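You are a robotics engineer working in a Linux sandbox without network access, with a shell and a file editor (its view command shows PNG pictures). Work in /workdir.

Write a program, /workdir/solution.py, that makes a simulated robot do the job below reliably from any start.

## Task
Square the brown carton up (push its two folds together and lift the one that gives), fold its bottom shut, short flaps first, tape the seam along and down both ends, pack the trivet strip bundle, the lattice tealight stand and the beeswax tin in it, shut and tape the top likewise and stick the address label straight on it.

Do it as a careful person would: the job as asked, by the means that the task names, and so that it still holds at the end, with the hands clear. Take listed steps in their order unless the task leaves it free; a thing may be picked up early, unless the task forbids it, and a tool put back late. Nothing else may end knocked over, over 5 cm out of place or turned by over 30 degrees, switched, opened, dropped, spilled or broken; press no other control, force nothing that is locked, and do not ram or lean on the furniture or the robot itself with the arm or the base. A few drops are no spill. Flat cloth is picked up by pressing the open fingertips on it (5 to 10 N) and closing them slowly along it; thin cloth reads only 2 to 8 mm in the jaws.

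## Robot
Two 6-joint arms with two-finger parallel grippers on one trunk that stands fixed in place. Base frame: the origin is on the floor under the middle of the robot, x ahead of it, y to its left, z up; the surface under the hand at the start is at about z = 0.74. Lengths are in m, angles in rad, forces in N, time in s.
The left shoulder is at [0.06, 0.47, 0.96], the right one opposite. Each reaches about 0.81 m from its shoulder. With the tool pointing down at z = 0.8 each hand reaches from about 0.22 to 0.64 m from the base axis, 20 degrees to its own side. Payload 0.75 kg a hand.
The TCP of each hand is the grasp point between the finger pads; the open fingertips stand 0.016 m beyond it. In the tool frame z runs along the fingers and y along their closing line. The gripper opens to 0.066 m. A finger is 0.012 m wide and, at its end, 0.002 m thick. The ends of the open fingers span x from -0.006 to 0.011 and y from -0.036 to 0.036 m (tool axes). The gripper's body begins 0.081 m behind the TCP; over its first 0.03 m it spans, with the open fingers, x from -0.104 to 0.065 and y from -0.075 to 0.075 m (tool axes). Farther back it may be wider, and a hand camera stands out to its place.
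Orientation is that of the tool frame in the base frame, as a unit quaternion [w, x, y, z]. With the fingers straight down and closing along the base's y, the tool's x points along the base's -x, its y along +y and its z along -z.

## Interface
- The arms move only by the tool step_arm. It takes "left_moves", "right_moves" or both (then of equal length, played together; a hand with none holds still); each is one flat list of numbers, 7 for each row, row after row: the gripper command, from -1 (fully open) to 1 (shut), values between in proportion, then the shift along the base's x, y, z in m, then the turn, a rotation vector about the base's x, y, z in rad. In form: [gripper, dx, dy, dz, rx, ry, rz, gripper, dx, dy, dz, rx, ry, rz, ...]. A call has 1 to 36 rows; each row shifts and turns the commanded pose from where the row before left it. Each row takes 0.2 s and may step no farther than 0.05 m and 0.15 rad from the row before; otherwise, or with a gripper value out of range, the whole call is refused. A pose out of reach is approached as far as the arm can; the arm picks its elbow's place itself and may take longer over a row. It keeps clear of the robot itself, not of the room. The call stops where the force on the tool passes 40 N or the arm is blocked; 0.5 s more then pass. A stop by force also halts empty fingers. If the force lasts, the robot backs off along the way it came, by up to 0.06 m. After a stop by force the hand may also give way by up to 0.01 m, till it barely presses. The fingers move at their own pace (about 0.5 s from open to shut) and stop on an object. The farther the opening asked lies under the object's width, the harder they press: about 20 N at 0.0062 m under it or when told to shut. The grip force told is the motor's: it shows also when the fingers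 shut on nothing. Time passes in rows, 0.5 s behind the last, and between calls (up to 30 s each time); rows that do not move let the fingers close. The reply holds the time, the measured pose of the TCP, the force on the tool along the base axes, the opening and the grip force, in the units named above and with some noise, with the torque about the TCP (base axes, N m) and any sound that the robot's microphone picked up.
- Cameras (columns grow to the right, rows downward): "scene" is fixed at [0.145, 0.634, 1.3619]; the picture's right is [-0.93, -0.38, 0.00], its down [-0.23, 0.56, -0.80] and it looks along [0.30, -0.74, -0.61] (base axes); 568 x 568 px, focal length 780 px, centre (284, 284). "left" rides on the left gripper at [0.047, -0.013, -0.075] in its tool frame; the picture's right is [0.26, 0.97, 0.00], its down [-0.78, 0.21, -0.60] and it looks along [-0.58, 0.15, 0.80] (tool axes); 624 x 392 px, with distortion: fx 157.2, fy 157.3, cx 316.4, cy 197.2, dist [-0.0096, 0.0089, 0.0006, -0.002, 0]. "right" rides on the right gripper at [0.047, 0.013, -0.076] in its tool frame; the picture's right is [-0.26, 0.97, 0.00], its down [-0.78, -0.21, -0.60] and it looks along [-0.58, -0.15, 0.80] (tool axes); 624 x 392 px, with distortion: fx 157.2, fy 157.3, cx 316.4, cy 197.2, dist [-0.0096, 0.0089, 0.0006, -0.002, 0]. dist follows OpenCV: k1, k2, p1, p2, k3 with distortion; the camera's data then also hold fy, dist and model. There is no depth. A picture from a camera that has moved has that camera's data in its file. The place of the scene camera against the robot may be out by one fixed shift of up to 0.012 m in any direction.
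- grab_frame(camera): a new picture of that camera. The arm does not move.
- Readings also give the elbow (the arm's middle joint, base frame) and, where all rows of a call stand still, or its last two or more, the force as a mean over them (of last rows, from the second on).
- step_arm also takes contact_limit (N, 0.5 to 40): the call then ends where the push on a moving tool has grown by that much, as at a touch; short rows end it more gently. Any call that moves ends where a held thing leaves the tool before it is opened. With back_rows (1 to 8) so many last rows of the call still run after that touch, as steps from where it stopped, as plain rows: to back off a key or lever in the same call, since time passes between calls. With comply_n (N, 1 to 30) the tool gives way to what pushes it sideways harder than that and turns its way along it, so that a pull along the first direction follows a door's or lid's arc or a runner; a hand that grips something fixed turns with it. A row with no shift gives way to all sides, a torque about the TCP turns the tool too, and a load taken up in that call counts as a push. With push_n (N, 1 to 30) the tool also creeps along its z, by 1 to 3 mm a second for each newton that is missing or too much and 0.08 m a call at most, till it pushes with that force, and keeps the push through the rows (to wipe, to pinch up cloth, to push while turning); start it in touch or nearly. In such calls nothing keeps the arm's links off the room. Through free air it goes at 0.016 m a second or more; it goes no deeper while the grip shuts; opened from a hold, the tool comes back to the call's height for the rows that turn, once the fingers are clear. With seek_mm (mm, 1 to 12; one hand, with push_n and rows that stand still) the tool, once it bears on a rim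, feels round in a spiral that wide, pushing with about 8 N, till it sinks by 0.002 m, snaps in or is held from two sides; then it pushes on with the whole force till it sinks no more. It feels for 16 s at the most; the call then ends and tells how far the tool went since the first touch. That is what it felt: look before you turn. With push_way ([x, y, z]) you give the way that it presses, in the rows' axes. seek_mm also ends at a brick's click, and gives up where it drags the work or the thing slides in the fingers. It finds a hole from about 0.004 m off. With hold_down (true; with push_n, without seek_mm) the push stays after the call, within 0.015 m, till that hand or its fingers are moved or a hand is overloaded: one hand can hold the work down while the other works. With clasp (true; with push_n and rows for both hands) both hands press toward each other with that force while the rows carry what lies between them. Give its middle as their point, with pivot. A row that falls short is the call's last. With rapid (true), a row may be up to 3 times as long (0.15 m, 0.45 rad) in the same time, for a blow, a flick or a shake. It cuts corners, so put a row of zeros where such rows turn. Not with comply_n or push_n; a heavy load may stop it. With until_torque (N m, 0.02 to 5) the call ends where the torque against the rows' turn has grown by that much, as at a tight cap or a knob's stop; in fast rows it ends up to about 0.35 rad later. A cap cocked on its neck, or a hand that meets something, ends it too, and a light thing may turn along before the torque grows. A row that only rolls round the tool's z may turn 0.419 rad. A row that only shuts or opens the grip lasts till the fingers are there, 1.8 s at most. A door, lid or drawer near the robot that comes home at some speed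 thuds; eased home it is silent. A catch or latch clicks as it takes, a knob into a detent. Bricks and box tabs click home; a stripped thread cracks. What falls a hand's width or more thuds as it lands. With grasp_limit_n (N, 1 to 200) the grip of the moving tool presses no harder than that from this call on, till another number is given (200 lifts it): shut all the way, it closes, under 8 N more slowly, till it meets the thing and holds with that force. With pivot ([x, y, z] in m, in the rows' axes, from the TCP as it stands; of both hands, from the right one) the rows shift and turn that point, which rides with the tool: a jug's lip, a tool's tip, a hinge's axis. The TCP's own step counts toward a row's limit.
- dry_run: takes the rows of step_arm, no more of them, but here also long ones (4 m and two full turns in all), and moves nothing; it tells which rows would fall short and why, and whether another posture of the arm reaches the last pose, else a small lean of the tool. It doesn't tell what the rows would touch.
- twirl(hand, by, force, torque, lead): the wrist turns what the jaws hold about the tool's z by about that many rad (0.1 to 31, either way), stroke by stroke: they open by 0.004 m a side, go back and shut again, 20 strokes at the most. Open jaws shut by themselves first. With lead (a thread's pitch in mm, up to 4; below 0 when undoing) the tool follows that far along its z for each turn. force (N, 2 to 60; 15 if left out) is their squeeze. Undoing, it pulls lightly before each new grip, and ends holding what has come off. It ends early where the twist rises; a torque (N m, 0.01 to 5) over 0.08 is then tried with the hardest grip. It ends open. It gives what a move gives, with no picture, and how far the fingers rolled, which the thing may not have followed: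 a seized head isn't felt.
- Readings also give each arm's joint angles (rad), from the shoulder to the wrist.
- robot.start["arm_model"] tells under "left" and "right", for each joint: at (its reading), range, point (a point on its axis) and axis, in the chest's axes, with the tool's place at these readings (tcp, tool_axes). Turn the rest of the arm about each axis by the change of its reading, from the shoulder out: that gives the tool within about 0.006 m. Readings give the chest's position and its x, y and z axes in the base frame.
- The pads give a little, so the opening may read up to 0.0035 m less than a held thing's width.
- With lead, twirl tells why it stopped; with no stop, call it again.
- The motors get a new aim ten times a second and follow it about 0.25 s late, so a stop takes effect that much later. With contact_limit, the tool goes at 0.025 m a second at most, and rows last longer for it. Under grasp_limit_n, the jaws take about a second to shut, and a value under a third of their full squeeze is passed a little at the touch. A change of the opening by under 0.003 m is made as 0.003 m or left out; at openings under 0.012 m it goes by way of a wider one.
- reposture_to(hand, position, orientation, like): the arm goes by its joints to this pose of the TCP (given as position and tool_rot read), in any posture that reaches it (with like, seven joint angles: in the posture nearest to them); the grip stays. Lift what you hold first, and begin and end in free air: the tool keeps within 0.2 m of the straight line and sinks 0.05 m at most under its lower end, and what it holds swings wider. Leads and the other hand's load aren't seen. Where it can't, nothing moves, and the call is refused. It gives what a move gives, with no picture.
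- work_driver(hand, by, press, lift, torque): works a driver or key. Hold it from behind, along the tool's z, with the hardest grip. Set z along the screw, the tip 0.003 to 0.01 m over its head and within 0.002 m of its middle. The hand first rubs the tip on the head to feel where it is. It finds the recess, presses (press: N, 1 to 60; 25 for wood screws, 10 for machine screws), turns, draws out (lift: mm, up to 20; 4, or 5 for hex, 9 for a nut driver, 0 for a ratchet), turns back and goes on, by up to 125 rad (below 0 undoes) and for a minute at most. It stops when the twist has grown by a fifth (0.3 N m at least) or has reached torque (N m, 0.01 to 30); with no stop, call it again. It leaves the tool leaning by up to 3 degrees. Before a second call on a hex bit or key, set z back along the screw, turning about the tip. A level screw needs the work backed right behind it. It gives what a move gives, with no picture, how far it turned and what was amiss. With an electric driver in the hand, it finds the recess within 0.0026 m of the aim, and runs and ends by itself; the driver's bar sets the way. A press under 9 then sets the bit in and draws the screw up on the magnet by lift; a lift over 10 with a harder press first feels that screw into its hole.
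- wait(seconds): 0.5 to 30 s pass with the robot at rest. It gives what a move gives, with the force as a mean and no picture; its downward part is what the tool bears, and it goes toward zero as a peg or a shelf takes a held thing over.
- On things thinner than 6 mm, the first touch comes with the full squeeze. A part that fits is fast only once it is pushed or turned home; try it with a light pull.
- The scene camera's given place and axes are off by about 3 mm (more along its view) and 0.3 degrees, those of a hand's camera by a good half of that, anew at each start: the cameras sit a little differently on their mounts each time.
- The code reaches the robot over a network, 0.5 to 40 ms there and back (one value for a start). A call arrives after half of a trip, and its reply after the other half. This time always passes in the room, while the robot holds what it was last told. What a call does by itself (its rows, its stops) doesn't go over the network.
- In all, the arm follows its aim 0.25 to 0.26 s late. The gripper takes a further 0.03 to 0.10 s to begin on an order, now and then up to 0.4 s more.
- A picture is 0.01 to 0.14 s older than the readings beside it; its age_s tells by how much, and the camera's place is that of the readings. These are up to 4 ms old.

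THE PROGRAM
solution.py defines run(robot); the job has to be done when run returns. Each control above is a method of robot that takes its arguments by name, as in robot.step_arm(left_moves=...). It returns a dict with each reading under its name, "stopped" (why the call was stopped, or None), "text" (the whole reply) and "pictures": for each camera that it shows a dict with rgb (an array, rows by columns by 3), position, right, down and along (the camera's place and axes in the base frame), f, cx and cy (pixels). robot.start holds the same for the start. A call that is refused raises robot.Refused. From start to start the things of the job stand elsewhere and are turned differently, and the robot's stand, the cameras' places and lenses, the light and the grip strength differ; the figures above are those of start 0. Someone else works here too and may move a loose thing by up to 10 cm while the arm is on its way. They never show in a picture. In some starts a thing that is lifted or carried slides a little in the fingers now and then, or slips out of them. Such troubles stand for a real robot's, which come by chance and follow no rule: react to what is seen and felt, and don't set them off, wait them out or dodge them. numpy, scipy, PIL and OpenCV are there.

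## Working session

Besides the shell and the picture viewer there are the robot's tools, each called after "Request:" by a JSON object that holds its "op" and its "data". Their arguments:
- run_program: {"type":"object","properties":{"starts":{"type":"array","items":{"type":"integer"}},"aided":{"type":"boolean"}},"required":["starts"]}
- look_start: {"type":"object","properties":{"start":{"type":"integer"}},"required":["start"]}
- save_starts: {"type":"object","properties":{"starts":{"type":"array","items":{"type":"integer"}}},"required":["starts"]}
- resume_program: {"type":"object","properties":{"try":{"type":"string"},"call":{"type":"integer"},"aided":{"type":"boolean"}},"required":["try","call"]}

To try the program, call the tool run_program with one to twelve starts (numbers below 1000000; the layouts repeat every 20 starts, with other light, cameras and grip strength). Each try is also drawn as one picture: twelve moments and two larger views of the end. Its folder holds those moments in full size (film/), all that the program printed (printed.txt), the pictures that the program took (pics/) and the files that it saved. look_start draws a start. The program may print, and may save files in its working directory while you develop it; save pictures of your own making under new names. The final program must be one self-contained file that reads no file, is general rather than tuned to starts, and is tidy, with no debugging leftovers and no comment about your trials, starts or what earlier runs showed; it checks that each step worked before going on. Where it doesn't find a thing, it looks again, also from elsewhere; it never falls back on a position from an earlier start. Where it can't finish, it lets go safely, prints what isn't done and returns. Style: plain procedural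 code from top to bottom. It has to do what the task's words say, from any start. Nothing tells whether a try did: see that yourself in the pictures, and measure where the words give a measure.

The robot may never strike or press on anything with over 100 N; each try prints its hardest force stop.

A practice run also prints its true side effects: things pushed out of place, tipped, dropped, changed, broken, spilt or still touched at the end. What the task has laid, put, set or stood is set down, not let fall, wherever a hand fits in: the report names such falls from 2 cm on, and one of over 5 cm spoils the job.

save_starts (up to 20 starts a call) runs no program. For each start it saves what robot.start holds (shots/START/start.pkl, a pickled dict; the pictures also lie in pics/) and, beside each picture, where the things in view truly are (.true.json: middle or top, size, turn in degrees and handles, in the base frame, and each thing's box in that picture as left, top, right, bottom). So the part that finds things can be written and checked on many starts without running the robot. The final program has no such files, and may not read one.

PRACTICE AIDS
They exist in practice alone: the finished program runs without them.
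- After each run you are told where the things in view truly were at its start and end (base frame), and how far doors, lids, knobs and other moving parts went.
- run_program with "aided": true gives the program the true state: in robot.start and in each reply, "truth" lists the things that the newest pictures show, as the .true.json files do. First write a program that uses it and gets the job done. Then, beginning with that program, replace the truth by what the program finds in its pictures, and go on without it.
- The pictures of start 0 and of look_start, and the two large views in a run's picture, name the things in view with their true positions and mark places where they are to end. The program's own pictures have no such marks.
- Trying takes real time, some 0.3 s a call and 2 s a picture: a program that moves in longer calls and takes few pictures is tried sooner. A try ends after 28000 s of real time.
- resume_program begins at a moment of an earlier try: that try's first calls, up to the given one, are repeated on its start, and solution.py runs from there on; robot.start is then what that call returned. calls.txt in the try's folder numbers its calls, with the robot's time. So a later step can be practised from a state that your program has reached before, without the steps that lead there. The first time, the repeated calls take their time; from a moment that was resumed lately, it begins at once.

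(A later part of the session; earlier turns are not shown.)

```bash
cd /workdir; cat dev/lib2.py
```

```text
import numpy as np, cv2, pickle, os
from scipy.spatial.transform import Rotation as Rot
np.set_printoptions(precision=4, suppress=True, linewidth=170)
HANDS=('left','right')
class Abort(Exception): pass
def q2R(q): return Rot.from_quat([q[1],q[2],q[3],q[0]]).as_matrix()
def R2q(R):
    x,y,z,w=Rot.from_matrix(R).as_quat(); return [float(w),float(x),float(y),float(z)]
def rv(v): return cv2.Rodrigues(np.asarray(v,float))[0]
def lg(R): return Rot.from_matrix(R).as_rotvec()
def Rx(a): return rv([np.radians(a),0,0])
def Ry(a): return rv([0,np.radians(a),0])
def Rz(a): return rv([0,0,np.radians(a)])
def V(*a): return np.array(a,float)
def unit(v): return np.asarray(v,float)/np.linalg.norm(v)
def frame(z,x):
    z=unit(z); y=unit(np.cross(z,x)); return np.column_stack([np.cross(y,z),y,z])
DOWN=np.diag([-1.,1.,-1.])
SH={'left':V(.06,.47,.96),'right':V(.06,-.47,.96)}
SG={'left':V(-1,1,1,-1,1,-1),'right':V(1,1,1,1,1,1)}
LO=V(-3.054,-1.815,0.035,-3.054,-1.8326,-3.054); HI=V(3.054,1.2217,3.1066,3.054,2.199,3.054)
def chain(h,q):
    R=np.eye(3); p=SH[h].copy(); P=[];A=[]
    for a,ax,off in zip(q,(2,1,1,2,1,2),((0,0,0),(.0595,0,.3),(0,0,.2),(0,0,.1),(0,0,.1),(0,0,.1))):
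        P.append(p);A.append(R[:,ax]); R=R@rv(np.eye(3)[ax]*a); p=p+R@off
    return p,R,np.array(P),np.array(A)
def fk(h,q): return chain(h,q)[:2]
def jac(h,q):
    p,R,P,A=chain(h,q); return np.vstack([np.cross(A,p-P).T,A.T])
def ik(h,p,R,near):
    w=p-0.2*R[:,2]-SH[h]; q1=np.arctan2(w[1],w[0]); r=np.hypot(w[0],w[1]); d=np.hypot(r,w[2])
    l1=np.hypot(.0595,.3); b=np.arctan2(.0595,.3); c=(d*d-l1*l1-.09)/(.6*l1)
    if abs(c)>1: return None
    e=np.arccos(c); q2=np.arctan2(r,w[2])-np.arctan2(.3*np.sin(e),l1+.3*np.cos(e))-b; q3=e+b
    M=(rv([0,0,q1])@rv([0,q2+q3,0])).T@R
    best=None
    for s in (1,-1):
        q=V(q1,q2,q3,np.arctan2(s*M[1,2],s*M[0,2]),s*np.arccos(np.clip(M[2,2],-1,1)),np.arctan2(s*M[2,1],-s*M[2,0]))
        q=near+(q-near+np.pi)%(2*np.pi)-np.pi
        if best is None or np.abs(q-near).sum()<np.abs(best-near).sum(): best=q
    return best
X,Y,Z=np.eye(3); O=np.zeros(3)
KP=V(80,160,160,50,80,20); FR=V(.006,.0095,.008,.004,.003,.005)
S={}; LOG=[]; RB=[None]
def joints(h): return S[h]['q'] if RB[0] is None else np.array(S['r'][h+'_joint angles'])[[0,1,3,4,5,6]]*SG[h]
def meas(h):
    if RB[0] is None: return S[h]['p'],S[h]['R']
    r=S['r']; return np.array(r[h+'_position']),q2R(r[h+'_tool_rot'])
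def mq(h):
    q=joints(h); p,R=meas(h); pf,Rf=fk(h,q); J=jac(h,q)[:3]
    return q+J.T@np.linalg.solve(J@J.T+1e-3*np.eye(3),p-pf)
def init(robot,state=None):
    RB[0]=robot
    if state: S.update(state); return
    r=robot.start; S['r']={k:v for k,v in r.items() if k not in('pictures','truth')}; S['n']=0
    for h in HANDS:
        p,R=meas(h); S[h]={'p':p,'R':R,'g':-1.0,'F':O,'q':joints(h),'cmd':(p,R),'s':np.zeros(6),'bias':V(0,-.016,-.008,0,0,0)}
def snap():
    with open('states.pkl','ab') as f: pickle.dump(S,f)
def restore(robot,run,n):
    import glob
    with open(glob.glob(f'/workdir/runs/{run:03d}_*')[0]+'/states.pkl','rb') as f:
        while True:
            try: s=pickle.load(f)
            except EOFError: break
            if s['n']==n: got=s
    init(robot,got)
def call(name,**kw):
    if RB[0] is None:
        S['n']+=1; return {'text':'','stopped':None,'dry':1,'pictures':{'scene':0,'left':0,'right':0}}
    S['n']+=1
    r=getattr(RB[0],name)(**kw)
    for k in r:
        if k=='heard' and r[k] and S.get('loud'): print('   SOUND',S['n'],k,r[k])
    if 'left_position' in r: S['r']={k:v for k,v in r.items() if k not in('pictures','truth')}
    snap()
    return r
def mark(name):
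    if RB[0] is not None: snap()
    print('MARK',name,'call',S['n'],'t',S['r']['time_s'])
def quiet():
    if RB[0] is None: return
    snap(); pickle.dump(LOG,open('log.pkl','wb')); print('.\n'*3+' '*3000)
def pic(cam='scene'):
    r=call('grab_frame',camera=cam); S['truth']=r.get('truth'); return r['pictures'][cam]
def tip(p,R): return np.array(p)-0.016*R[:,2]
def blend(a,b,t): return a[0]+t*(b[0]-a[0]),rv(t*lg(b[1]@a[1].T))@a[1]
def send(seq,**kw):
    """seq: hand -> list of (p,R,g) commanded poses"""
    rows={h:[] for h in seq}; last={h:S[h]['cmd'] for h in seq}
    for i in range(len(next(iter(seq.values())))):
        n=int(max(max(np.linalg.norm(v[i][0]-last[h][0])/0.049,np.linalg.norm(lg(v[i][1]@last[h][1].T))/0.148) for h,v in seq.items()))+1
        for h,v in seq.items():
            rows[h]+=[(*blend(last[h],v[i],(k+1)/n),v[i][2]) for k in range(n)]; last[h]=v[i]
    for i in range(0,len(next(iter(rows.values()))),36):
        args={}
        for h,v in rows.items():
            w=[S[h]['cmd']]+v[i:i+36]; S[h]['cmd']=w[-1][:2]
            args[h+'_moves']=[float(x) for a,b in zip(w,w[1:]) for x in (b[2],*(b[0]-a[0]),*lg(b[1]@a[1].T))]
        r=call('step_arm',**args,**kw)
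        for l in r['text'].split('\n'):
            if 'out of reach' in l:
                print('   SHORT',S['n'],l[:12],l[55:200]); h=l.split()[0]
                if not r['stopped']: raise Abort('short')
        if r['stopped']:
            print('   STOP',S['n'],r['stopped'][:90],'|',r['text'][-60:])
            for h in seq:
                p,R=meas(h); S[h].update(p=p,R=R,q=joints(h),cmd=(p,R),F=O,s=np.zeros(6))
            break
    return r
def play(paths,free=True,**kw):
    """paths: hand -> list of (p,R,g,F) wanted poses"""
    n=max(len(v) for v in paths.values()); seq={}; q0={h:mq(h) for h in paths}
    for h,v in paths.items():
        a=S[h]; seq[h]=[]
        for p,R,g,F in list(v)+[v[-1]]*(n-len(v)):
            q=ik(h,p,R,a['q'])
            if q is None: raise Abort(f'{h} out of reach {p} {R[:,2]}')
            if q[4]*a['q'][4]<0 or (q<LO).any() or (q>HI).any(): raise Abort(f'LIMIT {h} {p.round(3)} {q.round(2)}')
            a['s']=np.clip(a['s']+(q-a['q'])/0.002,-1,1); a.update(p=p,R=R,g=g,F=F,q=q)
            a['qc']=q+a['bias']+FR*a['s']+jac(h,q).T@np.r_[F,np.cross(R@a.get('at',O),F)]/KP
            seq[h].append((*fk(h,a['qc']),g))
    r=send(seq,**kw)
    for h in paths:
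        a=S[h]; q=mq(h); LOG.append((h,a['q'],q,q0[h],a['s'],a['bias'],a['F'],free))
        if free and not r['stopped'] and not a['F'].any():
            a['bias']=a['bias']+0.5*np.clip(a['q']-q,-.02,.02)*(np.abs(q-q0[h])>0.004)
    return r
def go(left=None,right=None,step=0.04,turn=0.13,still=0,**kw):
    d={}; n=1
    for h,t in zip(HANDS,(left,right)):
        if t is None: continue
        a=S[h]; t=list(t)+[None]*4
        d[h]=(a['p'] if t[0] is None else np.array(t[0],float),a['R'] if t[1] is None else t[1],a['g'] if t[2] is None else t[2],O if t[3] is None else np.array(t[3],float))
        n=max(n,int(np.ceil(np.linalg.norm(d[h][0]-a['p'])/step)),int(np.ceil(np.linalg.norm(lg(d[h][1]@a['R'].T))/turn)),int(np.ceil(np.linalg.norm(d[h][3]-a['F'])/5)))
    ts=[min(i/n,1) for i in range(1,n+1+still)]
    return play({h:[(*blend((S[h]['p'],S[h]['R']),e,t),e[2],S[h]['F']+t*(e[3]-S[h]['F'])) for t in ts] for h,e in d.items()},**kw)
def settle(*hs,tol=0.001,n=3,mask=(1,1,1)):
    for i in range(n):
        seq={}
        for h in hs:
            a=S[h]; e=(a['p']-meas(h)[0])*mask
            if np.abs(e).max()<tol: continue
            J=jac(h,a['q'])[:3,:3]; d=np.r_[J.T@np.linalg.solve(J@J.T+1e-3*np.eye(3),e),0,0,0]; on=np.abs(d)>0.001
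            s=np.where(on,np.sign(d),a['s']); a['qc']=a['qc']+on*d+0.85*FR*(s-a['s']); a['bias']=a['bias']+on*d-0.15*FR*(s-a['s']); a['s']=s
            seq[h]=[(*fk(h,a['qc']),a['g'])]
        if not seq: break
        send(seq)
def rep(h,p,R,like=None):
    a=S[h]; q=ik(h,np.array(p),R,a['q'] if like is None else np.array(like,float))
    if q is None: raise Abort(f'{h} out of reach {p} {R[:,2]}')
    q=(q+np.pi)%(2*np.pi)-np.pi; w=q*SG[h]
    a.update(p=np.array(p,float),R=R,cmd=(np.array(p,float),R),s=np.sign(q-a['q']),q=q,qc=q,F=O)
    return call('reposture_to',hand=h,position=[float(x) for x in p],orientation=R2q(R),like=[float(x) for x in (*w[:2],0,*w[2:])])
def sh(*hs,tag=''):
    for h in hs or HANDS:
        if RB[0] is None: print('  ',tag,h[0],S[h]['p'].round(3),'q',S[h]['q'].round(1)); continue
        r=S['r']; p,R=meas(h)
        print('  ',tag,h[0],p.round(3),'e',((p-S[h]['p'])*1000).round(0),np.degrees(lg(R@S[h]['R'].T)).round(0),'F',np.round(r[h+'_force']),'gap',r[h+'_finger_gap'],'q',joints(h).round(1))
def lookat(h,target,campos,up):
    d=unit(np.array(target)-campos); R=frame(d,up)@Ry(8); return np.array(campos)-R@V(0.047,-0.013 if h=='left' else 0.013,-0.075),R
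def gun(T):
    g=T.get('red tape gun')
    if not g: return print('   no gun')
    p,R=meas('right'); print('   gun',g['centre'],g['yaw'],g['tilt'],'h',g['handles'][0],'in tool: h',(R.T@(np.array(g['handles'][0])-p)).round(3),'c',(R.T@(np.array(g['centre'])-p)).round(3))

def guard(f):
    def run(robot):
        try: f(robot)
        except Abort as e:
            import traceback; print('ABORT',e,[t.lineno for t in traceback.extract_tb(e.__traceback__)])
        quiet()
    return run
def stiffness(h):
    J=jac(h,S[h]['q'])[:3]; return np.linalg.inv(J/KP@J.T)
def track(left=None,right=None,limit=10,gain=0.8,**kw):
    """go, pushing with what the last step showed to be needed"""
    t={}
    for h,v in zip(HANDS,(left,right)):
        if v is None: continue
        F=S[h]['F']+gain*stiffness(h)@(S[h]['p']-meas(h)[0]); F=F*min(1,limit/max(np.linalg.norm(F),1e-9))
        t[h]=(list(v)+[None]*3)[:3]+[F]
    return go(**t,free=False,**kw)
def fs(tag=''):
    print('    ',tag,*['%s F%s e%s'%(h[0],S[h]['F'].round(1),((meas(h)[0]-S[h]['p'])*1000).round(0)) for h in HANDS])
def push(h,poses,way,F,still=0,**kw):
    """rows through the given poses while the robot keeps a push; the creep is taken into the wanted pose"""
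    a=S[h]; start=(a['p'],a['R']); last=start; rows=[]
    for p,R in [last]*still+list(poses):
        rows+=[a['g'],*(p-last[0]),*lg(R@last[1].T)]; last=p,R
    r=call('step_arm',**{h+'_moves':[float(x) for x in rows]},push_n=F,push_way=[float(x) for x in way],**kw)
    e=meas(h)[0]-last[0] if RB[0] else O; creep=way*(e@way); k=1/(way@np.linalg.inv(stiffness(h))@way)
    a['cmd']=(a['cmd'][0]+last[0]-start[0]+creep+way*(F/k-a['F']@way/k),last[1]@start[1].T@a['cmd'][1])
    a.update(p=last[0]+creep,R=last[1],F=F*way); a['q']=ik(h,a['p'],a['R'],a['q'])
    print('   push',S['n'],r['stopped'],'e',(e*1000).round(0),'k %.0f'%k,r.get('heard'))
    return r
def resync(h,way):
    a=S[h]; e=way*((meas(h)[0]-a['p'])@way); a['cmd']=(a['cmd'][0]+e,a['cmd'][1]); print('   resync',(e*1000).round(0))
def margin(h,poses,near):
    """least distance to a joint limit along the poses, and the first posture"""
    m=9; q=first=(ik(h,*poses[0][:2],np.array(near,float))+np.pi)%(2*np.pi)-np.pi
    for t in poses:
        q=ik(h,*t[:2],q)
        if q is None: return -9,first
        m=min(m,(q-LO).min(),(HI-q).min(),q[4]*np.sign(first[4]))
    return m,first
def choose(h,options):
    best=None
    for k,poses in options.items():
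        for s in (1,-1):
            q=ik(h,*poses[0][:2],V(0,0,1,0,1,0))
            if q is None: continue
            if s*q[4]<0: q=q*V(1,1,1,1,-1,1)+V(0,0,0,np.pi,0,np.pi)
            m,q=margin(h,poses,q); sc=min(m,0.4)-0.02*np.abs(q-S[h]['q']).sum()
            if best is None or sc>best[0]: best=sc,k,q,m
    print('   choose',h,best[1],best[2].round(1),'margin %.2f'%best[3])
    return best[1:3]
def clasp(paths,F,still=0,**kw):
    """rows through the poses for both hands while the robot presses them together"""
    args={}
    for h in HANDS:
        a=S[h]; last=(a['p'],a['R']); rows=[]
        for p,R in [last]*still+[t[:2] for t in paths[h]]:
            rows+=[a['g'],*(p-last[0]),*lg(R@last[1].T)]; last=p,R
        args[h+'_moves']=[float(x) for x in rows]
        a['cmd']=(a['cmd'][0]+last[0]-a['p'],last[1]@a['R'].T@a['cmd'][1]); a.update(p=last[0],R=last[1]); a['q']=ik(h,a['p'],a['R'],a['q'])
    r=call('step_arm',**args,push_n=F,clasp=True,**kw)
    if RB[0]: print('   clasp',F,r['stopped'],*[(h[0],((meas(h)[0]-S[h]['p'])*1000).round(0).tolist(),np.round(S['r'][h+'_force']).tolist()) for h in HANDS])
    return r
```

```bash
cd /workdir; cat dev/st.py; cat dev/box.py
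```

```text
from box import *
def begin():
    rep('left',V(0.3,0.15,1.0),DOWN); rep('right',V(0.33,-0.35,1.0),DOWN)
def square():
    p,R,th,_=see('flat'); c=corners(th)@R.T+p; A,C=c[0]*[1,1,0],c[2]*[1,1,0]; u=unit(C-A); v=np.cross(Z,u)
    def tool(t): return rv(np.radians(t)*v)@frame(-Z,-v)
    RL,RR=tool(-38),tool(38)
    go(left=(tip(A-0.02*u+0.82*Z,RL),RL,1),right=(tip(C+0.025*u+0.82*Z,RR),RR,1)); sh()
    go(left=(tip(A-0.01*u+0.752*Z,RL),),right=(tip(C+0.015*u+0.752*Z,RR),),step=0.02); sh()
    go(left=(tip(A-0.01*u+0.732*Z,RL),),right=(tip(C+0.015*u+0.732*Z,RR),),step=0.005,free=False); sh()
    zl,zr=meas('left')[0][2],meas('right')[0][2]
    pl=S['left']['p'].copy(); pl[2]=zl; pr=S['right']['p'].copy(); pr[2]=zr+0.0065
    go(left=(pl+0.002*Z,),right=(pr,)); sh()
    pl=pl+0.006*u; pr=pr-0.014*u
    go(left=(pl,),right=(pr,),step=0.005); sh(); settle('left','right',tol=0.0007,mask=(.3,.3,1)); sh(); print(zl,zr,meas('left')[0][2]-zl,meas('right')[0][2]-zr)
    pr=pr-0.008*u
    go(left=(pl,None,None,2*u),right=(pr,None,None,-2*u),step=0.003); print(meas('left')[0][2]-zl,meas('right')[0][2]-zr)
    go(left=(pl,None,None,10*u),right=(pr,None,None,-10*u)); print(meas('left')[0][2]-zl,meas('right')[0][2]-zr)
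    for F in (12,17,22):
        go(left=(pl,None,None,F*u),right=(pr+0.012*Z,None,None,-F*u),step=0.004,still=2); sh(tag=F)
        th=see('lift')[2]
        if th>4: break
    mark('cracked')
    pl,_=meas('left'); pr,_=meas('right'); a0=np.radians(th)
    def arc(a): a=np.radians(a); return pr+0.14*((np.cos(a)-np.cos(a0))*u+(np.sin(a)-np.sin(a0))*Z)
    for a,F in ((12,10),(20,7),(35,5),(50,4),(65,3),(80,3)):
        if a<=th: continue
        w=unit(arc(a)-pl)
        go(left=(pl,RL,None,F*w-4*Z),right=(arc(a),RR,None,-F*w),step=0.008); sh()
        see(a)
    mark('eighty')
    go(right=(arc(88),RR,None,-1*u-3*Z),step=0.008); see(88)
    go(left=(pl-0.03*u+0.03*Z,)); go(left=(pl-0.12*u+0.2*Z,)); see('away')
    for a in (100,115,125,135):
        go(right=(arc(a),RR,None,-1*u-3*Z),step=0.008); sh('right'); see(a)
    for a in (120,105,90,75):
        go(right=(arc(a)+0.015*Z,),step=0.012,free=False)
    go(right=(S['right']['p']+0.05*u+0.05*Z,),step=0.02); see('rel')
    mark('square')
def grip(w): return 1-2*w/0.066
def onwall(c,n,w,al,cam=1):
    """open fingertips at c on a wall with inward normal n, the tool leaning toward w by al deg, camera on the side of w"""
    a=np.radians(al); R=frame(np.cos(a)*n-np.sin(a)*w,cam*(np.sin(a)*n+np.cos(a)*w))
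    return c-R@V(np.clip(0.0025+cam*al*0.001,-0.006,0.011),0,0.016),R
def side(h,c,u,psi,al,back=0,off=0):
    """camera-down reference; off shifts along the finger line"""
    n=-u if h=='left' else u; Q=rv(np.radians(psi)*u)
    return onwall(c-n*(0.1085+back)+off*Q@np.cross(Z,u),n,-Q@Z,-al)
def stand(to=(0.33,-0.15),zc=0.86,F=7):
    p,R,th,_=see('before'); u=unit(R[:,0]*[1,1,0]); u=u*np.sign(u[1]); sg={'left':-1,'right':1}; g=grip(0.05); off=0.022
    p=p+u*0.0735/np.tan(np.radians(th)); p[2]=0.8135; back={h:0 for h in HANDS}
    def at(c,u,psi,al,F=0,b=0,**kw): return go(*[side(h,c,u,psi,al,b+back[h],off)+(g,F*sg[h]*u) for h in HANDS],**kw)
    for h in HANDS: rep(h,*side(h,p+0.12*Z,u,90,0,0.05,off),like=(*S[h]['q'][:3],*((-2,1,1.5) if h=='left' else (1.5,1,-2))))
    at(p+0.1*Z,u,90,0,b=0.045); at(p,u,90,0,b=0.04); mark('beside')
    for b in (0.02,0.01,0.0,-0.005,-0.01): at(p,u,90,0,b=b,step=0.005,free=False); sh(); q=see(b); print('      X',q[1][:,0])
    for h in HANDS: back[h]=b-(meas(h)[0]-S[h]['p'])@u*sg[h]
    print(back); at(p,u,90,0,F); sh(); see('clasped')
    up=V(p[0],p[1],0.9); at(up,u,90,0,F,step=0.02); sh(); see('up')
    paths={h:[] for h in HANDS}; end=V(to[0],to[1],0.9)
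    for t in np.linspace(0,1,16)[1:]:
        ut=unit(u+t*(Y-u))
        for h in HANDS: paths[h].append(side(h,up+t*(end-up),ut,90+90*t,-20*t,back[h],off)+(g,F*ut*sg[h]))
    play(paths); sh(); see('turned')
    c=V(to[0],to[1],zc)
    at(c,Y,180,-20,F,step=0.01); sh(); see('down')
    at(c,Y,180,-20,b=0.03,step=0.01,free=False); see('free')
    mark('stood')
def hinge(st,name):
    """middle of a flap's hinge, its outward normal and the way along which it stands open"""
    p,R,th,ang=st; m=parts(th,{})['%s %s flap'%name]; up=R@unit(m['centre']-m['pivot']); return p+R@m['pivot'],np.cross(up,R@m['axis']),up
def truth(name,cams=('right','scene','left')):
    if RB[0] is None: return None
    for c in cams:
        pic(c)
        for t in S['truth']:
            if t['name']==name: return t
def gun_in_hand(tag=''):
    g=truth('red tape gun',('scene','right','left'))
    if g is None: h,c=V(-.007,0,.022),V(.023,.018,.11)
    else:
        p,R=meas('right'); h,c=[R.T@(np.array(v)-p) for v in (g['handles'][0],g['centre'])]
    ax=unit((c-h)*[1,0,1]); tw=np.arctan2((c-h)[1],np.hypot((c-h)[0],(c-h)[2]))-np.arctan2(.018,.093); G=rv(tw*np.cross(ax,Y))@np.column_stack([ax,Y,np.cross(ax,Y)])
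    S['gun']=h+G@V(.235,-.0335,0),np.column_stack([ax,Y,np.cross(ax,Y)])
    print('   gun',tag,'h',h.round(3),'angle %.0f twist %.0f'%(np.degrees(np.arctan2(ax[0],ax[2])),np.degrees(tw)),'roller',S['gun'][0].round(3),'at',(meas('right')[0]+meas('right')[1]@S['gun'][0]).round(3))
def gun_at(c,u,lean):
    """roller's middle at c, travel along u, handle leaning toward u"""
    a=np.radians(lean); x=-np.cos(a)*Z-np.sin(a)*u; y=np.sin(a)*Z-np.cos(a)*u
    R=np.column_stack([x,y,np.cross(x,y)])@S['gun'][1].T
    return c-R@S['gun'][0],R
def take_gun():
    g=truth('red tape gun') or {'handles':[[.36,-.57,.769]],'yaw':7}; print(g)
    Q=Rz(g['yaw']); G=np.array(g['handles'][0])+Q@V(-.008,0,0); R=Q@Ry(-20)@DOWN
    rep('right',G+0.12*Z,R); go(right=(G+0.06*Z,R,-0.5)); go(right=(G,),step=0.02); settle('right'); sh('right')
    go(right=(None,None,1),still=3)
    go(right=(G+V(0.03,0,0.15),),step=0.015); go(right=(G+V(0.05,0,0.32),Q@Ry(-15)@DOWN),step=0.015,still=3); gun_in_hand()
    return G,R
def roller(tag,R=None):
    gun_in_hand(); q,R,_,_=see(tag)
    if RB[0]:
        m=meas('right'); d=m[0]+m[1]@S['gun'][0]-q; print('      roller X %.4f Y %.4f Z %.4f'%(d@R[:,0],d@R[:,1],d[2]),'F',np.round(S['r']['right_force']),'e',((m[0]-S['right']['p'])*1000).round(0))
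def axes(st):
    p,R,_,_=st; u=unit(R[:,0]*[1,1,0]); u=-u*np.sign(u[1]); return p+0.0523*Z,u,np.cross(Z,u)
def hold(top,u,x,up,F=0,gap=0.056):
    T=frame(-Z+u,Z); return top+x*u+up*Z-T@V(-0.006,0,0.016),T,grip(gap),-F*Z
def half():
    top,u,v=axes(see('half')); e=top+0.1085*u
    def at(c,lean,tag,step=0.02,**kw): go(right=gun_at(c,u,lean)+(1,),step=step,**kw); roller(tag)
    def line(d,n): a=S['right']; return [(a['p']+d*t,a['R']) for t in np.linspace(0,1,n+1)[1:]]
    at(top-0.015*u+0.05*Z,25,'over'); at(top-0.015*u+0.03*Z,25,'above'); go(right=gun_at(top-0.015*u+0.011*Z,u,25)+(1,-3*Z),step=0.008,free=False)
    push('right',[],-Z,8,still=8); roller('on')
    for d in (0.06,0.055):
        push('right',line(d*u,12),-Z,8); roller('roll'); pic('left')
    at(e+0.01*u+0.035*Z,30,'off',free=False); resync('right',Z)
    def brace(b): return onwall(top-(0.1085+b)*u-0.025*Z,u,Z,25)+(grip(0.056),)
    go(left=hold(top,u,-0.075,0.02),free=False); go(left=hold(top,u,-0.14,0.02)); go(left=brace(0.025)); go(left=brace(-0.002),step=0.008,free=False); see('braced')
    at(e+0.035*u+0.01*Z,60,'round'); at(e+0.03*u-0.008*Z,90,'round'); at(e+0.016*u-0.006*Z,90,'near')
    push('right',[],-u,8,still=10); roller('wall')
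    push('right',line(-0.05*Z,12),-u,8); roller('down'); mark('down')
    at(e+0.04*u-0.04*Z,80,'off',free=False); resync('right',u); at(e+0.15*u-0.02*Z,45,'off'); at(e+0.19*u-0.05*Z,10,'look'); pic('right')
    go(left=brace(0.04),free=False); go(left=(S['left']['p']+0.1*Z,))
def put_gun(G,yaw):
    Q=Rz(yaw); d=Q@X; R=Q@Ry(-20)@DOWN; L=S['gun'][0][2]+0.01; head=G*[1,1,0]+0.252*d+0.755*Z
    def at(e): e=np.radians(e); return head+L*(np.sin(e)*Z-np.cos(e)*d)+0.014*Z*np.cos(e),R
    go(right=(at(68)[0]+0.08*Z,R),step=0.03); gun_in_hand(); go(right=at(68),step=0.015,free=False); gun_in_hand()
    for e in (55,40,25,10,0): go(right=at(e),step=0.015,free=False); gun_in_hand(e)
    go(right=(None,None,grip(0.05)),still=2); go(right=(S['right']['p']+0.08*Z,),step=0.02); print(truth('red tape gun'))
def lean(az,a,cam=1):
    d=Rz(az)@X; return frame(-np.cos(np.radians(a))*Z-np.sin(np.radians(a))*d,-cam*d)
def turn(to):
    for half,a in ((0.0735,0.075),(0.1085,0.045)):
        p,R,_,_=see('turn'); yaw=np.degrees(np.arctan2(R[1,0],R[0,0])); z=p[2]+0.0523-0.025
        n0=180+(yaw+(90 if half<0.1 else 0)+90)%180-90
        T={'left':lean(135,35),'right':lean(-70,25)}
        def at(t,b=0,up=0):
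            m=p+t*(to-p); m[2]=z+up; Q=Rz(n0+t*(90-n0))
            return [(tip(m+s*Q@V(half+0.005+b,-a,0),T[h]),T[h],1,O) for s,h in zip((1,-1),HANDS)]
        if half<0.1:
            for h,q in zip(HANDS,at(0,0.03,up=0.07)): rep(h,*q[:2],like=(*S[h]['q'][:3],0,1,0))
        go(*at(0,0.03,up=0.07)); go(*at(0,0.025)); go(*at(0),step=0.01); see('held'); sh()
        play(dict(zip(HANDS,zip(*[at(t) for t in np.linspace(0,1,19)[1:]])))); see('turned'); sh()
        go(*at(1,0.03),step=0.015); go(*at(1,0.03,up=0.07))
def flip(to=(0.33,-0.11),F=7):
    p,R,th,_=see('before'); u=unit(R[:,0]*[1,1,0]); u=u*np.sign(u[1]); sg={'left':-1,'right':1}; g=grip(0.056); back={h:0 for h in HANDS}
    c0=p-0.02*Z; up=V(to[0],to[1],0.895); c1=V(to[0],to[1],0.74+0.0523+0.02)
    def pose(h,c,u,psi,al,b=0,F=0): return side(h,c,u,psi,al,b+back[h])+(g,F*sg[h]*u)
    def at(c,u,psi,al,F=0,b=0,**kw): return go(*[pose(h,c,u,psi,al,b,F) for h in HANDS],**kw)
    def arc(h): return [pose(h,up,unit(u+t*(Y-u)),195-180*t,-10*np.cos(np.pi*t),0,F) for t in np.linspace(0,1,28)]
    for h in HANDS:
        first=pose(h,c0+0.08*Z,u,195,-10,0.04); _,q=choose(h,{0:[first]+arc(h)+[pose(h,c1,Y,15,10)]}); rep(h,*first[:2],like=q)
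    at(c0+0.08*Z,u,195,-10,b=0.04); at(c0,u,195,-10,b=0.035); at(c0,u,195,-10,b=-0.01,step=0.006,free=False)
    for h in HANDS: back[h]=-0.01-(meas(h)[0]-S[h]['p'])@u*sg[h]
    print(back); at(c0,u,195,-10,F); see('clasped')
    at(c0*[1,1,0]+0.9*Z,u,195,-10,F,step=0.015); at(up,u,195,-10,F,step=0.015); see('up')
    A={h:arc(h) for h in HANDS}
    for i in (0,7,14,21): play({h:v[i:i+7] for h,v in A.items()}); see(i)
    at(c1,Y,15,10,F,step=0.01); see('down')
    at(c1,Y,15,10,b=0.03,step=0.01,free=False); see('free'); at(c1+0.15*Z,Y,15,10,b=0.05)
def flapway(st,name,b,r,x=0,side=1):
    """point on the outer (side=1) or inner face of a flap at angle b, r from its hinge; and that face's normal"""
    m,out,up=hinge(st,name); out=out*np.sign(out@(m-st[0])); b=np.radians(b); d=up*np.cos(b)-out*np.sin(b); n=side*(out*np.cos(b)+up*np.sin(b))
    return m+r*d+x*np.cross(up,out)+0.002*n,n
def sides(st,end):
    """near/far long flap and left/right short flap"""
    L=sorted(('front','back'),key=lambda n:hinge(st,(n,end))[0][0]); s=sorted(('left','right'),key=lambda n:-hinge(st,(n,end))[0][1])
    return [(n,end) for n in L],[(n,end) for n in s]
def splay():
    st=see('splay'); p=st[0]; _,u,v=axes(st); L,_=sides(st,'top'); T={'left':frame(-Z+0.5*u,Z),'right':frame(-Z-0.5*u,Z)}
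    def at(b,r,up=0,off=0,F=0):
        o=[]
        for h,n,s in zip(HANDS,L,(-1,1)):
            c,nn=flapway(st,n,b,r,side=-1); o.append((tip(c+s*0.04*u+up*Z+(0.004+off)*nn,T[h]),T[h],1,-F*nn))
        return o
    for h,q in zip(HANDS,at(0,0.05,0.08,0.02)): rep(h,*q[:2],like=(*S[h]['q'][:3],0,1,0))
    go(*at(0,0.05,0.06,0.02)); go(*at(0,0.05,0,0.02),step=0.02); see('in')
    for b,F in ((0,1),(-20,4),(-40,5),(-60,5),(-80,5)):
        go(*at(b,0.05,F=F),step=0.01,free=False); see(b); fs()
    go(*at(-30,0.05,0.03),free=False); go(*at(-30,0.05,0.1)); see('rel')
def slant(yaw,a,cam=1):
    """fingers closing across the heading yaw, wrist leaning back by a"""
    d=Rz(yaw)@X; return frame(-np.cos(np.radians(a))*Z+np.sin(np.radians(a))*d,cam*d)
from lib2 import *
LEN,WID,TH,FLAP=0.21,0.14,0.0035,0.0705
WALLS=('front','right','back','left'); HALF={'front':.0505,'back':.0505,'left':.047,'right':.047}
X,Y,Z=np.eye(3)
def corners(th):
    w=WID*V(np.cos(np.radians(th)),-np.sin(np.radians(th)),0); l=LEN*X
    return np.array([-l-w,l-w,l+w,-l+w])/2
def parts(th,ang):
    c=corners(th); o={}
    for i,n in enumerate(WALLS):
        a,b=c[i],c[(i+1)%4]; d=unit(b-a); out=np.cross(Z,d); m=(a+b)/2+out*TH/2
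        o[n+' wall']={'centre':m}
        if i: o[n+' wall']['pivot']=a
        for e,s in (('top',1),('bottom',-1)):
            k=f'{n} {e} flap'; f=np.radians(ang.get(k,0)); p=m+s*HALF[n]*Z; dr=s*Z*np.cos(f)-out*np.sin(f)
            o[k]={'pivot':p,'centre':p+dr*FLAP/2,'axis':np.cross(s*Z,-out)}
    return o
def state(T,tag=None):
    ang={k[13:]:t['now'] for k,t in T.items() if 'now' in t}
    th=[ang[k] if k!='back wall' else 180-ang[k] for k in ang if 'wall' in k]; th=np.mean(th) if th else S.get('th',90); S['th']=th
    M=parts(th,ang); a=[];b=[]
    for k,m in M.items():
        t=T.get('brown carton '+k if k!='front wall' else 'brown carton')
        if not t: continue
        for f in ('centre','pivot'):
            if f in m and f in t: a.append(m[f]); b.append(t[f])
        if 'axis' in m: a.append(m['pivot']+0.05*m['axis']); b.append(np.array(t['pivot'])+0.05*np.array(t['axis']))
    a,b=np.array(a),np.array(b); R=Rot.align_vectors(b-b.mean(0),a-a.mean(0))[0].as_matrix(); p=b.mean(0)-R@a.mean(0)
    err=np.abs(a@R.T+p-b).max()
    if tag is not None: print(tag,'n=%d t=%.0f'%(S['n'],S['r']['time_s']),p.round(3),'yaw %.0f'%np.degrees(np.arctan2(R[1,0],R[0,0])),'Z',R[:,2].round(2),'th %.0f'%th,' '.join('%s=%d'%(k[0]+k.split()[1][0],v) for k,v in sorted(ang.items()) if 'flap' in k and abs(v)>=1.5),'ERR %.3f'%err if err>0.003 else '')
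    return p,R,th,ang
def see(tag=None,cams=('scene',)):
    T={}
    if RB[0] is None: return state(S['T'],tag)
    for c in list(cams)+[c for c in ('scene','right','left') if c not in cams]:
        if c not in cams and sum('flap' in k for k in T)>=2 and any('wall' in k for k in T): break
        pic(c); T.update({t['name']:t for t in S['truth']})
    S['T']=T
    return state(T,tag)
```

```bash
cd /workdir; cat dev/vis.py; cat dev/dry; cat dev/p; cat dev/pp; nproc; free -g
```

```text
from box import *
import itertools, json, glob
from scipy.ndimage import gaussian_filter1d, maximum_filter1d
def load(f):
    c=json.load(open(f[:-4]+'.json')); c['rgb']=cv2.imread(f)[...,::-1].copy(); return c
def prepare(c):
    rgb=c['rgb'].astype('f4'); lg_=np.log(cv2.GaussianBlur(rgb,(0,0),0.7)+12); d=(lg_[...,0]-lg_[...,2])[::4,::4].ravel()
    grey=np.median(d[np.abs(d)<0.22]) if (np.abs(d)<0.22).sum()>200 else 0
    warm=lg_[...,0]-lg_[...,2]-grey
    return dict(p=np.array(c['position']),R=np.column_stack([c['right'],c['down'],c['along']]),f=V(c['f'],c.get('fy',c['f'])),c=V(c['cx'],c['cy']),dist=c.get('dist'),rgb=c['rgb'],
                feat=np.dstack([lg_[...,1],1.5*warm,np.clip((warm-0.15)/0.12,0,1)]).astype('f4'))
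def project(cam,P):
    """P in the camera's axes"""
    z=np.maximum(P[...,2],1e-3); x,y=np.clip(P[...,0]/z,-3,3),np.clip(P[...,1]/z,-3,3)
    if cam['dist'] is not None:
        k1,k2,p1,p2,k3=cam['dist']; r2=x*x+y*y; k=1+r2*(k1+r2*(k2+r2*k3))
        x,y=x*k+2*p1*x*y+p2*(r2+2*x*x),y*k+p1*(r2+2*y*y)+2*p2*x*y
    return np.stack([x,y],-1)*cam['f']+cam['c']
def lookup(img,uv):
    s=uv.shape[:-1]; m=uv.reshape(s[0],-1,2).astype('f4')
    return cv2.remap(img,m,None,cv2.INTER_LINEAR,borderMode=cv2.BORDER_REPLICATE).reshape(*s,*img.shape[2:])
def box_edges(half,step):
    pts=[]; tan=[]
    for a in range(3):
        n=int(2*half[a]/step)
        for s in itertools.product((-1,1),repeat=2):
            for t in (np.arange(n)+0.5)/max(n,1)*2-1: pts.append(np.insert(np.array(s,float),a,t)*half); tan.append(np.eye(3)[a])
    return np.array(pts),np.array(tan)
def shape(halves,step):
    E=[box_edges(h,step) for h in halves]
    return dict(half=np.array(halves),pts=np.vstack([e[0] for e in E]),tan=np.vstack([e[1] for e in E]),part=np.concatenate([[k]*len(e[0]) for k,e in enumerate(E)]))
FLAPS=[f'{n} {e} flap' for e in ('top','bottom') for n in WALLS]
CARTON=shape([V(l/2,h,TH/2) for l,h in [(.21,.0505),(.14,.047)]*2+[(.21,FLAP/2),(.14,FLAP/2)]*4],0.009)
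def carton_parts(p,R,th,ang):
    c=corners(th); C=np.zeros((12,3)); A=np.zeros((12,3,3))
    for i,n in enumerate(WALLS):
        a,b=c[i],c[(i+1)%4]; d=unit(b-a); out=V(-d[1],d[0],0); m=(a+b)/2+out*TH/2; C[i]=m; A[i]=np.array([d,Z,out]).T
        for j,s in ((4+i,1),(8+i,-1)):
            f=np.radians(ang[j-4]); e=s*Z*np.cos(f)-out*np.sin(f); C[j]=m+s*HALF[n]*Z+e*FLAP/2; A[j]=np.array([d,e,out*np.cos(f)+s*Z*np.sin(f)]).T
    return C@R.T+p,R@A
def points(sh,parts,i=slice(None),along=0):
    C,A=parts; k=sh['part'][i]; return C[k]+np.einsum('nij,nj->ni',A[k],sh['pts'][i]+along*sh['tan'][i])
def hidden(P,parts,half):
    """which points (camera axes) lie behind one of the boxes"""
    C,A=parts; o=-np.einsum('kij,ki->kj',A,C)[:,None]; d=np.einsum('kij,ni->knj',A,P)+1e-12; h=np.maximum(half-0.0004,1e-5)[:,None]
    t0,t1=(-h-o)/d,(h-o)/d; lo,hi=np.minimum(t0,t1).max(-1),np.maximum(t0,t1).min(-1)
    return ((lo<hi)&(lo<0.999)&(hi>0)).any(0)
def fit(cam,sh,model,cov,rng=np.random.default_rng(0),draw=None):
    """model(x) gives the parts in the camera's axes; x has the prior N(0,cov)"""
    L=np.linalg.cholesky(cov); n=len(L); w=np.zeros(n); spread=np.eye(n); H,W=cam['feat'].shape[:2]; blur=None
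    for it in range(7):
        parts=model(L@w); P=points(sh,parts); uv=project(cam,P)
        i=np.flatnonzero((P[:,2]>0.03)&(uv>2).all(1)&(uv<V(W,H)-3).all(1)); i=i[~hidden(P[i],parts,sh['half'])]
        if len(i)<8: return None
        uv=uv[i]; t=project(cam,points(sh,parts,i,0.002))-uv; size=np.linalg.norm(t,axis=1); t/=size[:,None]+1e-9; nr=t[:,::-1]*V(1,-1)
        J=np.array([((project(cam,points(sh,model(L@(w+0.01*e)),i))-uv)*nr).sum(1)/0.01 for e in np.eye(n)]).T
        reach=np.sqrt(np.einsum('ni,ij,nj->n',J,spread,J)); K=int(np.clip(2.5*np.percentile(reach,80),6,60)); s=np.arange(-K,K+1.)
        g=lookup(cam['feat'],uv[:,None,None]+s[:,None,None]*nr[:,None,None]+V(-2,0,2)[:,None]*t[:,None,None]); a=g.mean(2)
        across=np.linalg.norm(np.gradient(a[...,:2],axis=1),axis=-1); slant=np.linalg.norm(g[:,:,2,:2]-g[:,:,0,:2],axis=-1)/4
        e=np.maximum(across-1.5*slant-0.008,0); peak=(across==maximum_filter1d(across,3,axis=1))*e/(e+0.04)*maximum_filter1d(a[...,2],7,axis=1)
        weight=np.clip(size*2,0,1); rows=np.arange(len(i))
        if it<4:
            mean=np.zeros(n); C=spread.copy()
            for _ in range(4):
                blur=max(0.9,0.35*np.sqrt(np.median(np.einsum('ni,ij,nj->n',J,C,J)))); prof=np.zeros_like(peak)
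                for k in range(-int(2*blur),int(2*blur)+1): prof=np.maximum(prof,np.roll(peak,k,1)*np.exp(-k*k/(2*blur*blur)))
                prof[:,[0,-1]]=0; D=rng.multivariate_normal(mean,C,600); D[0]=mean
                score=prof[rows,np.clip(np.rint(D@J.T+K),0,2*K).astype(int)]@weight-0.004*weight.sum()*((w+D)**2).sum(1)
                top=D[np.argsort(-score)[:30]]; mean=top.mean(0); C=0.25*C+0.75*np.cov(top.T).reshape(n,n)
            w=w+mean; spread=C*(4 if it<3 else 1)+1e-4*np.eye(n)
        else:
            d=np.zeros(n)
            for _ in range(3):
                near=peak*np.exp(-(s-(J@d)[:,None])**2/(2*1.3**2)); k=np.clip(near.argmax(1),1,2*K-1); q=near[rows,k]*weight
                l,m,r=(across[rows,k+j] for j in (-1,0,1)); at=s[k]+np.clip(0.5*(l-r)/np.minimum(l+r-2*m,-1e-6),-0.5,0.5)
                info=0.25*(J.T*q)@J; d=np.linalg.solve(info+np.eye(n),0.25*(J.T*q)@at-w)
            w=w+d; spread=1e-4*np.eye(n)
    if draw is not None:
        for (x,y),v in zip(uv,q/weight): cv2.circle(draw,(int(x*16*2+8),int(y*16*2+8)),16,(0,255,0) if v>0.15 else (255,0,0),-1,16,4)
    Li=np.linalg.inv(L)
    return dict(x=L@w,info=Li.T@info@Li,score=q.sum(),share=(q>0.15*weight)@weight/weight.sum(),n=len(i))
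def in_camera(parts,p,R): return (parts[0]-p)@R,R.T@parts[1]
def true_parts(T):
    p,R,th,ang=state({t['name']:t for t in T} if isinstance(T,list) else T); return carton_parts(p,R,th,[ang.get(k,0) for k in FLAPS])
def locate(cam,parts,hand,draw=None):
    """true camera pose against known parts; the turn is about the tool's point"""
    piv=cam['p']+0.09*cam['R'][:,2] if hand else cam['p']
    def pose(x): Q=rv(x[3:]); return piv+x[:3]+Q@(cam['p']-piv),Q@cam['R']
    r=fit(cam,CARTON,lambda x:in_camera(parts,*pose(x)),np.diag([0.009]*3+[0.06 if hand else 0.005]*3)**2,draw=draw)
    if r: r['pose']=pose(r['x'])
    return r
#!/bin/bash
cd /tmp && python3 -c "
import sys; sys.path.insert(0,'/workdir')
import solution; solution.run(None)" | cut -c1-${1:-170}
#!/bin/bash
# print the last run's printed.txt
d=$(ls -d /workdir/runs/* | tail -1); echo $d; grep -v '^[ .]*$' $d/printed.txt | cut -c1-${1:-200}
#!/bin/bash
/workdir/dev/p 130 | sed 's/Z \[.*th [0-9]*//; s/roller \[.*//' | paste -sd' ' | sed 's/   gun  h/\n/g; s/  */ /g' | cut -c1-220
2
               total        used        free      shared  buff/cache   available
Mem:               3           0           3           0           0           3
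Swap:              0           0           0
```

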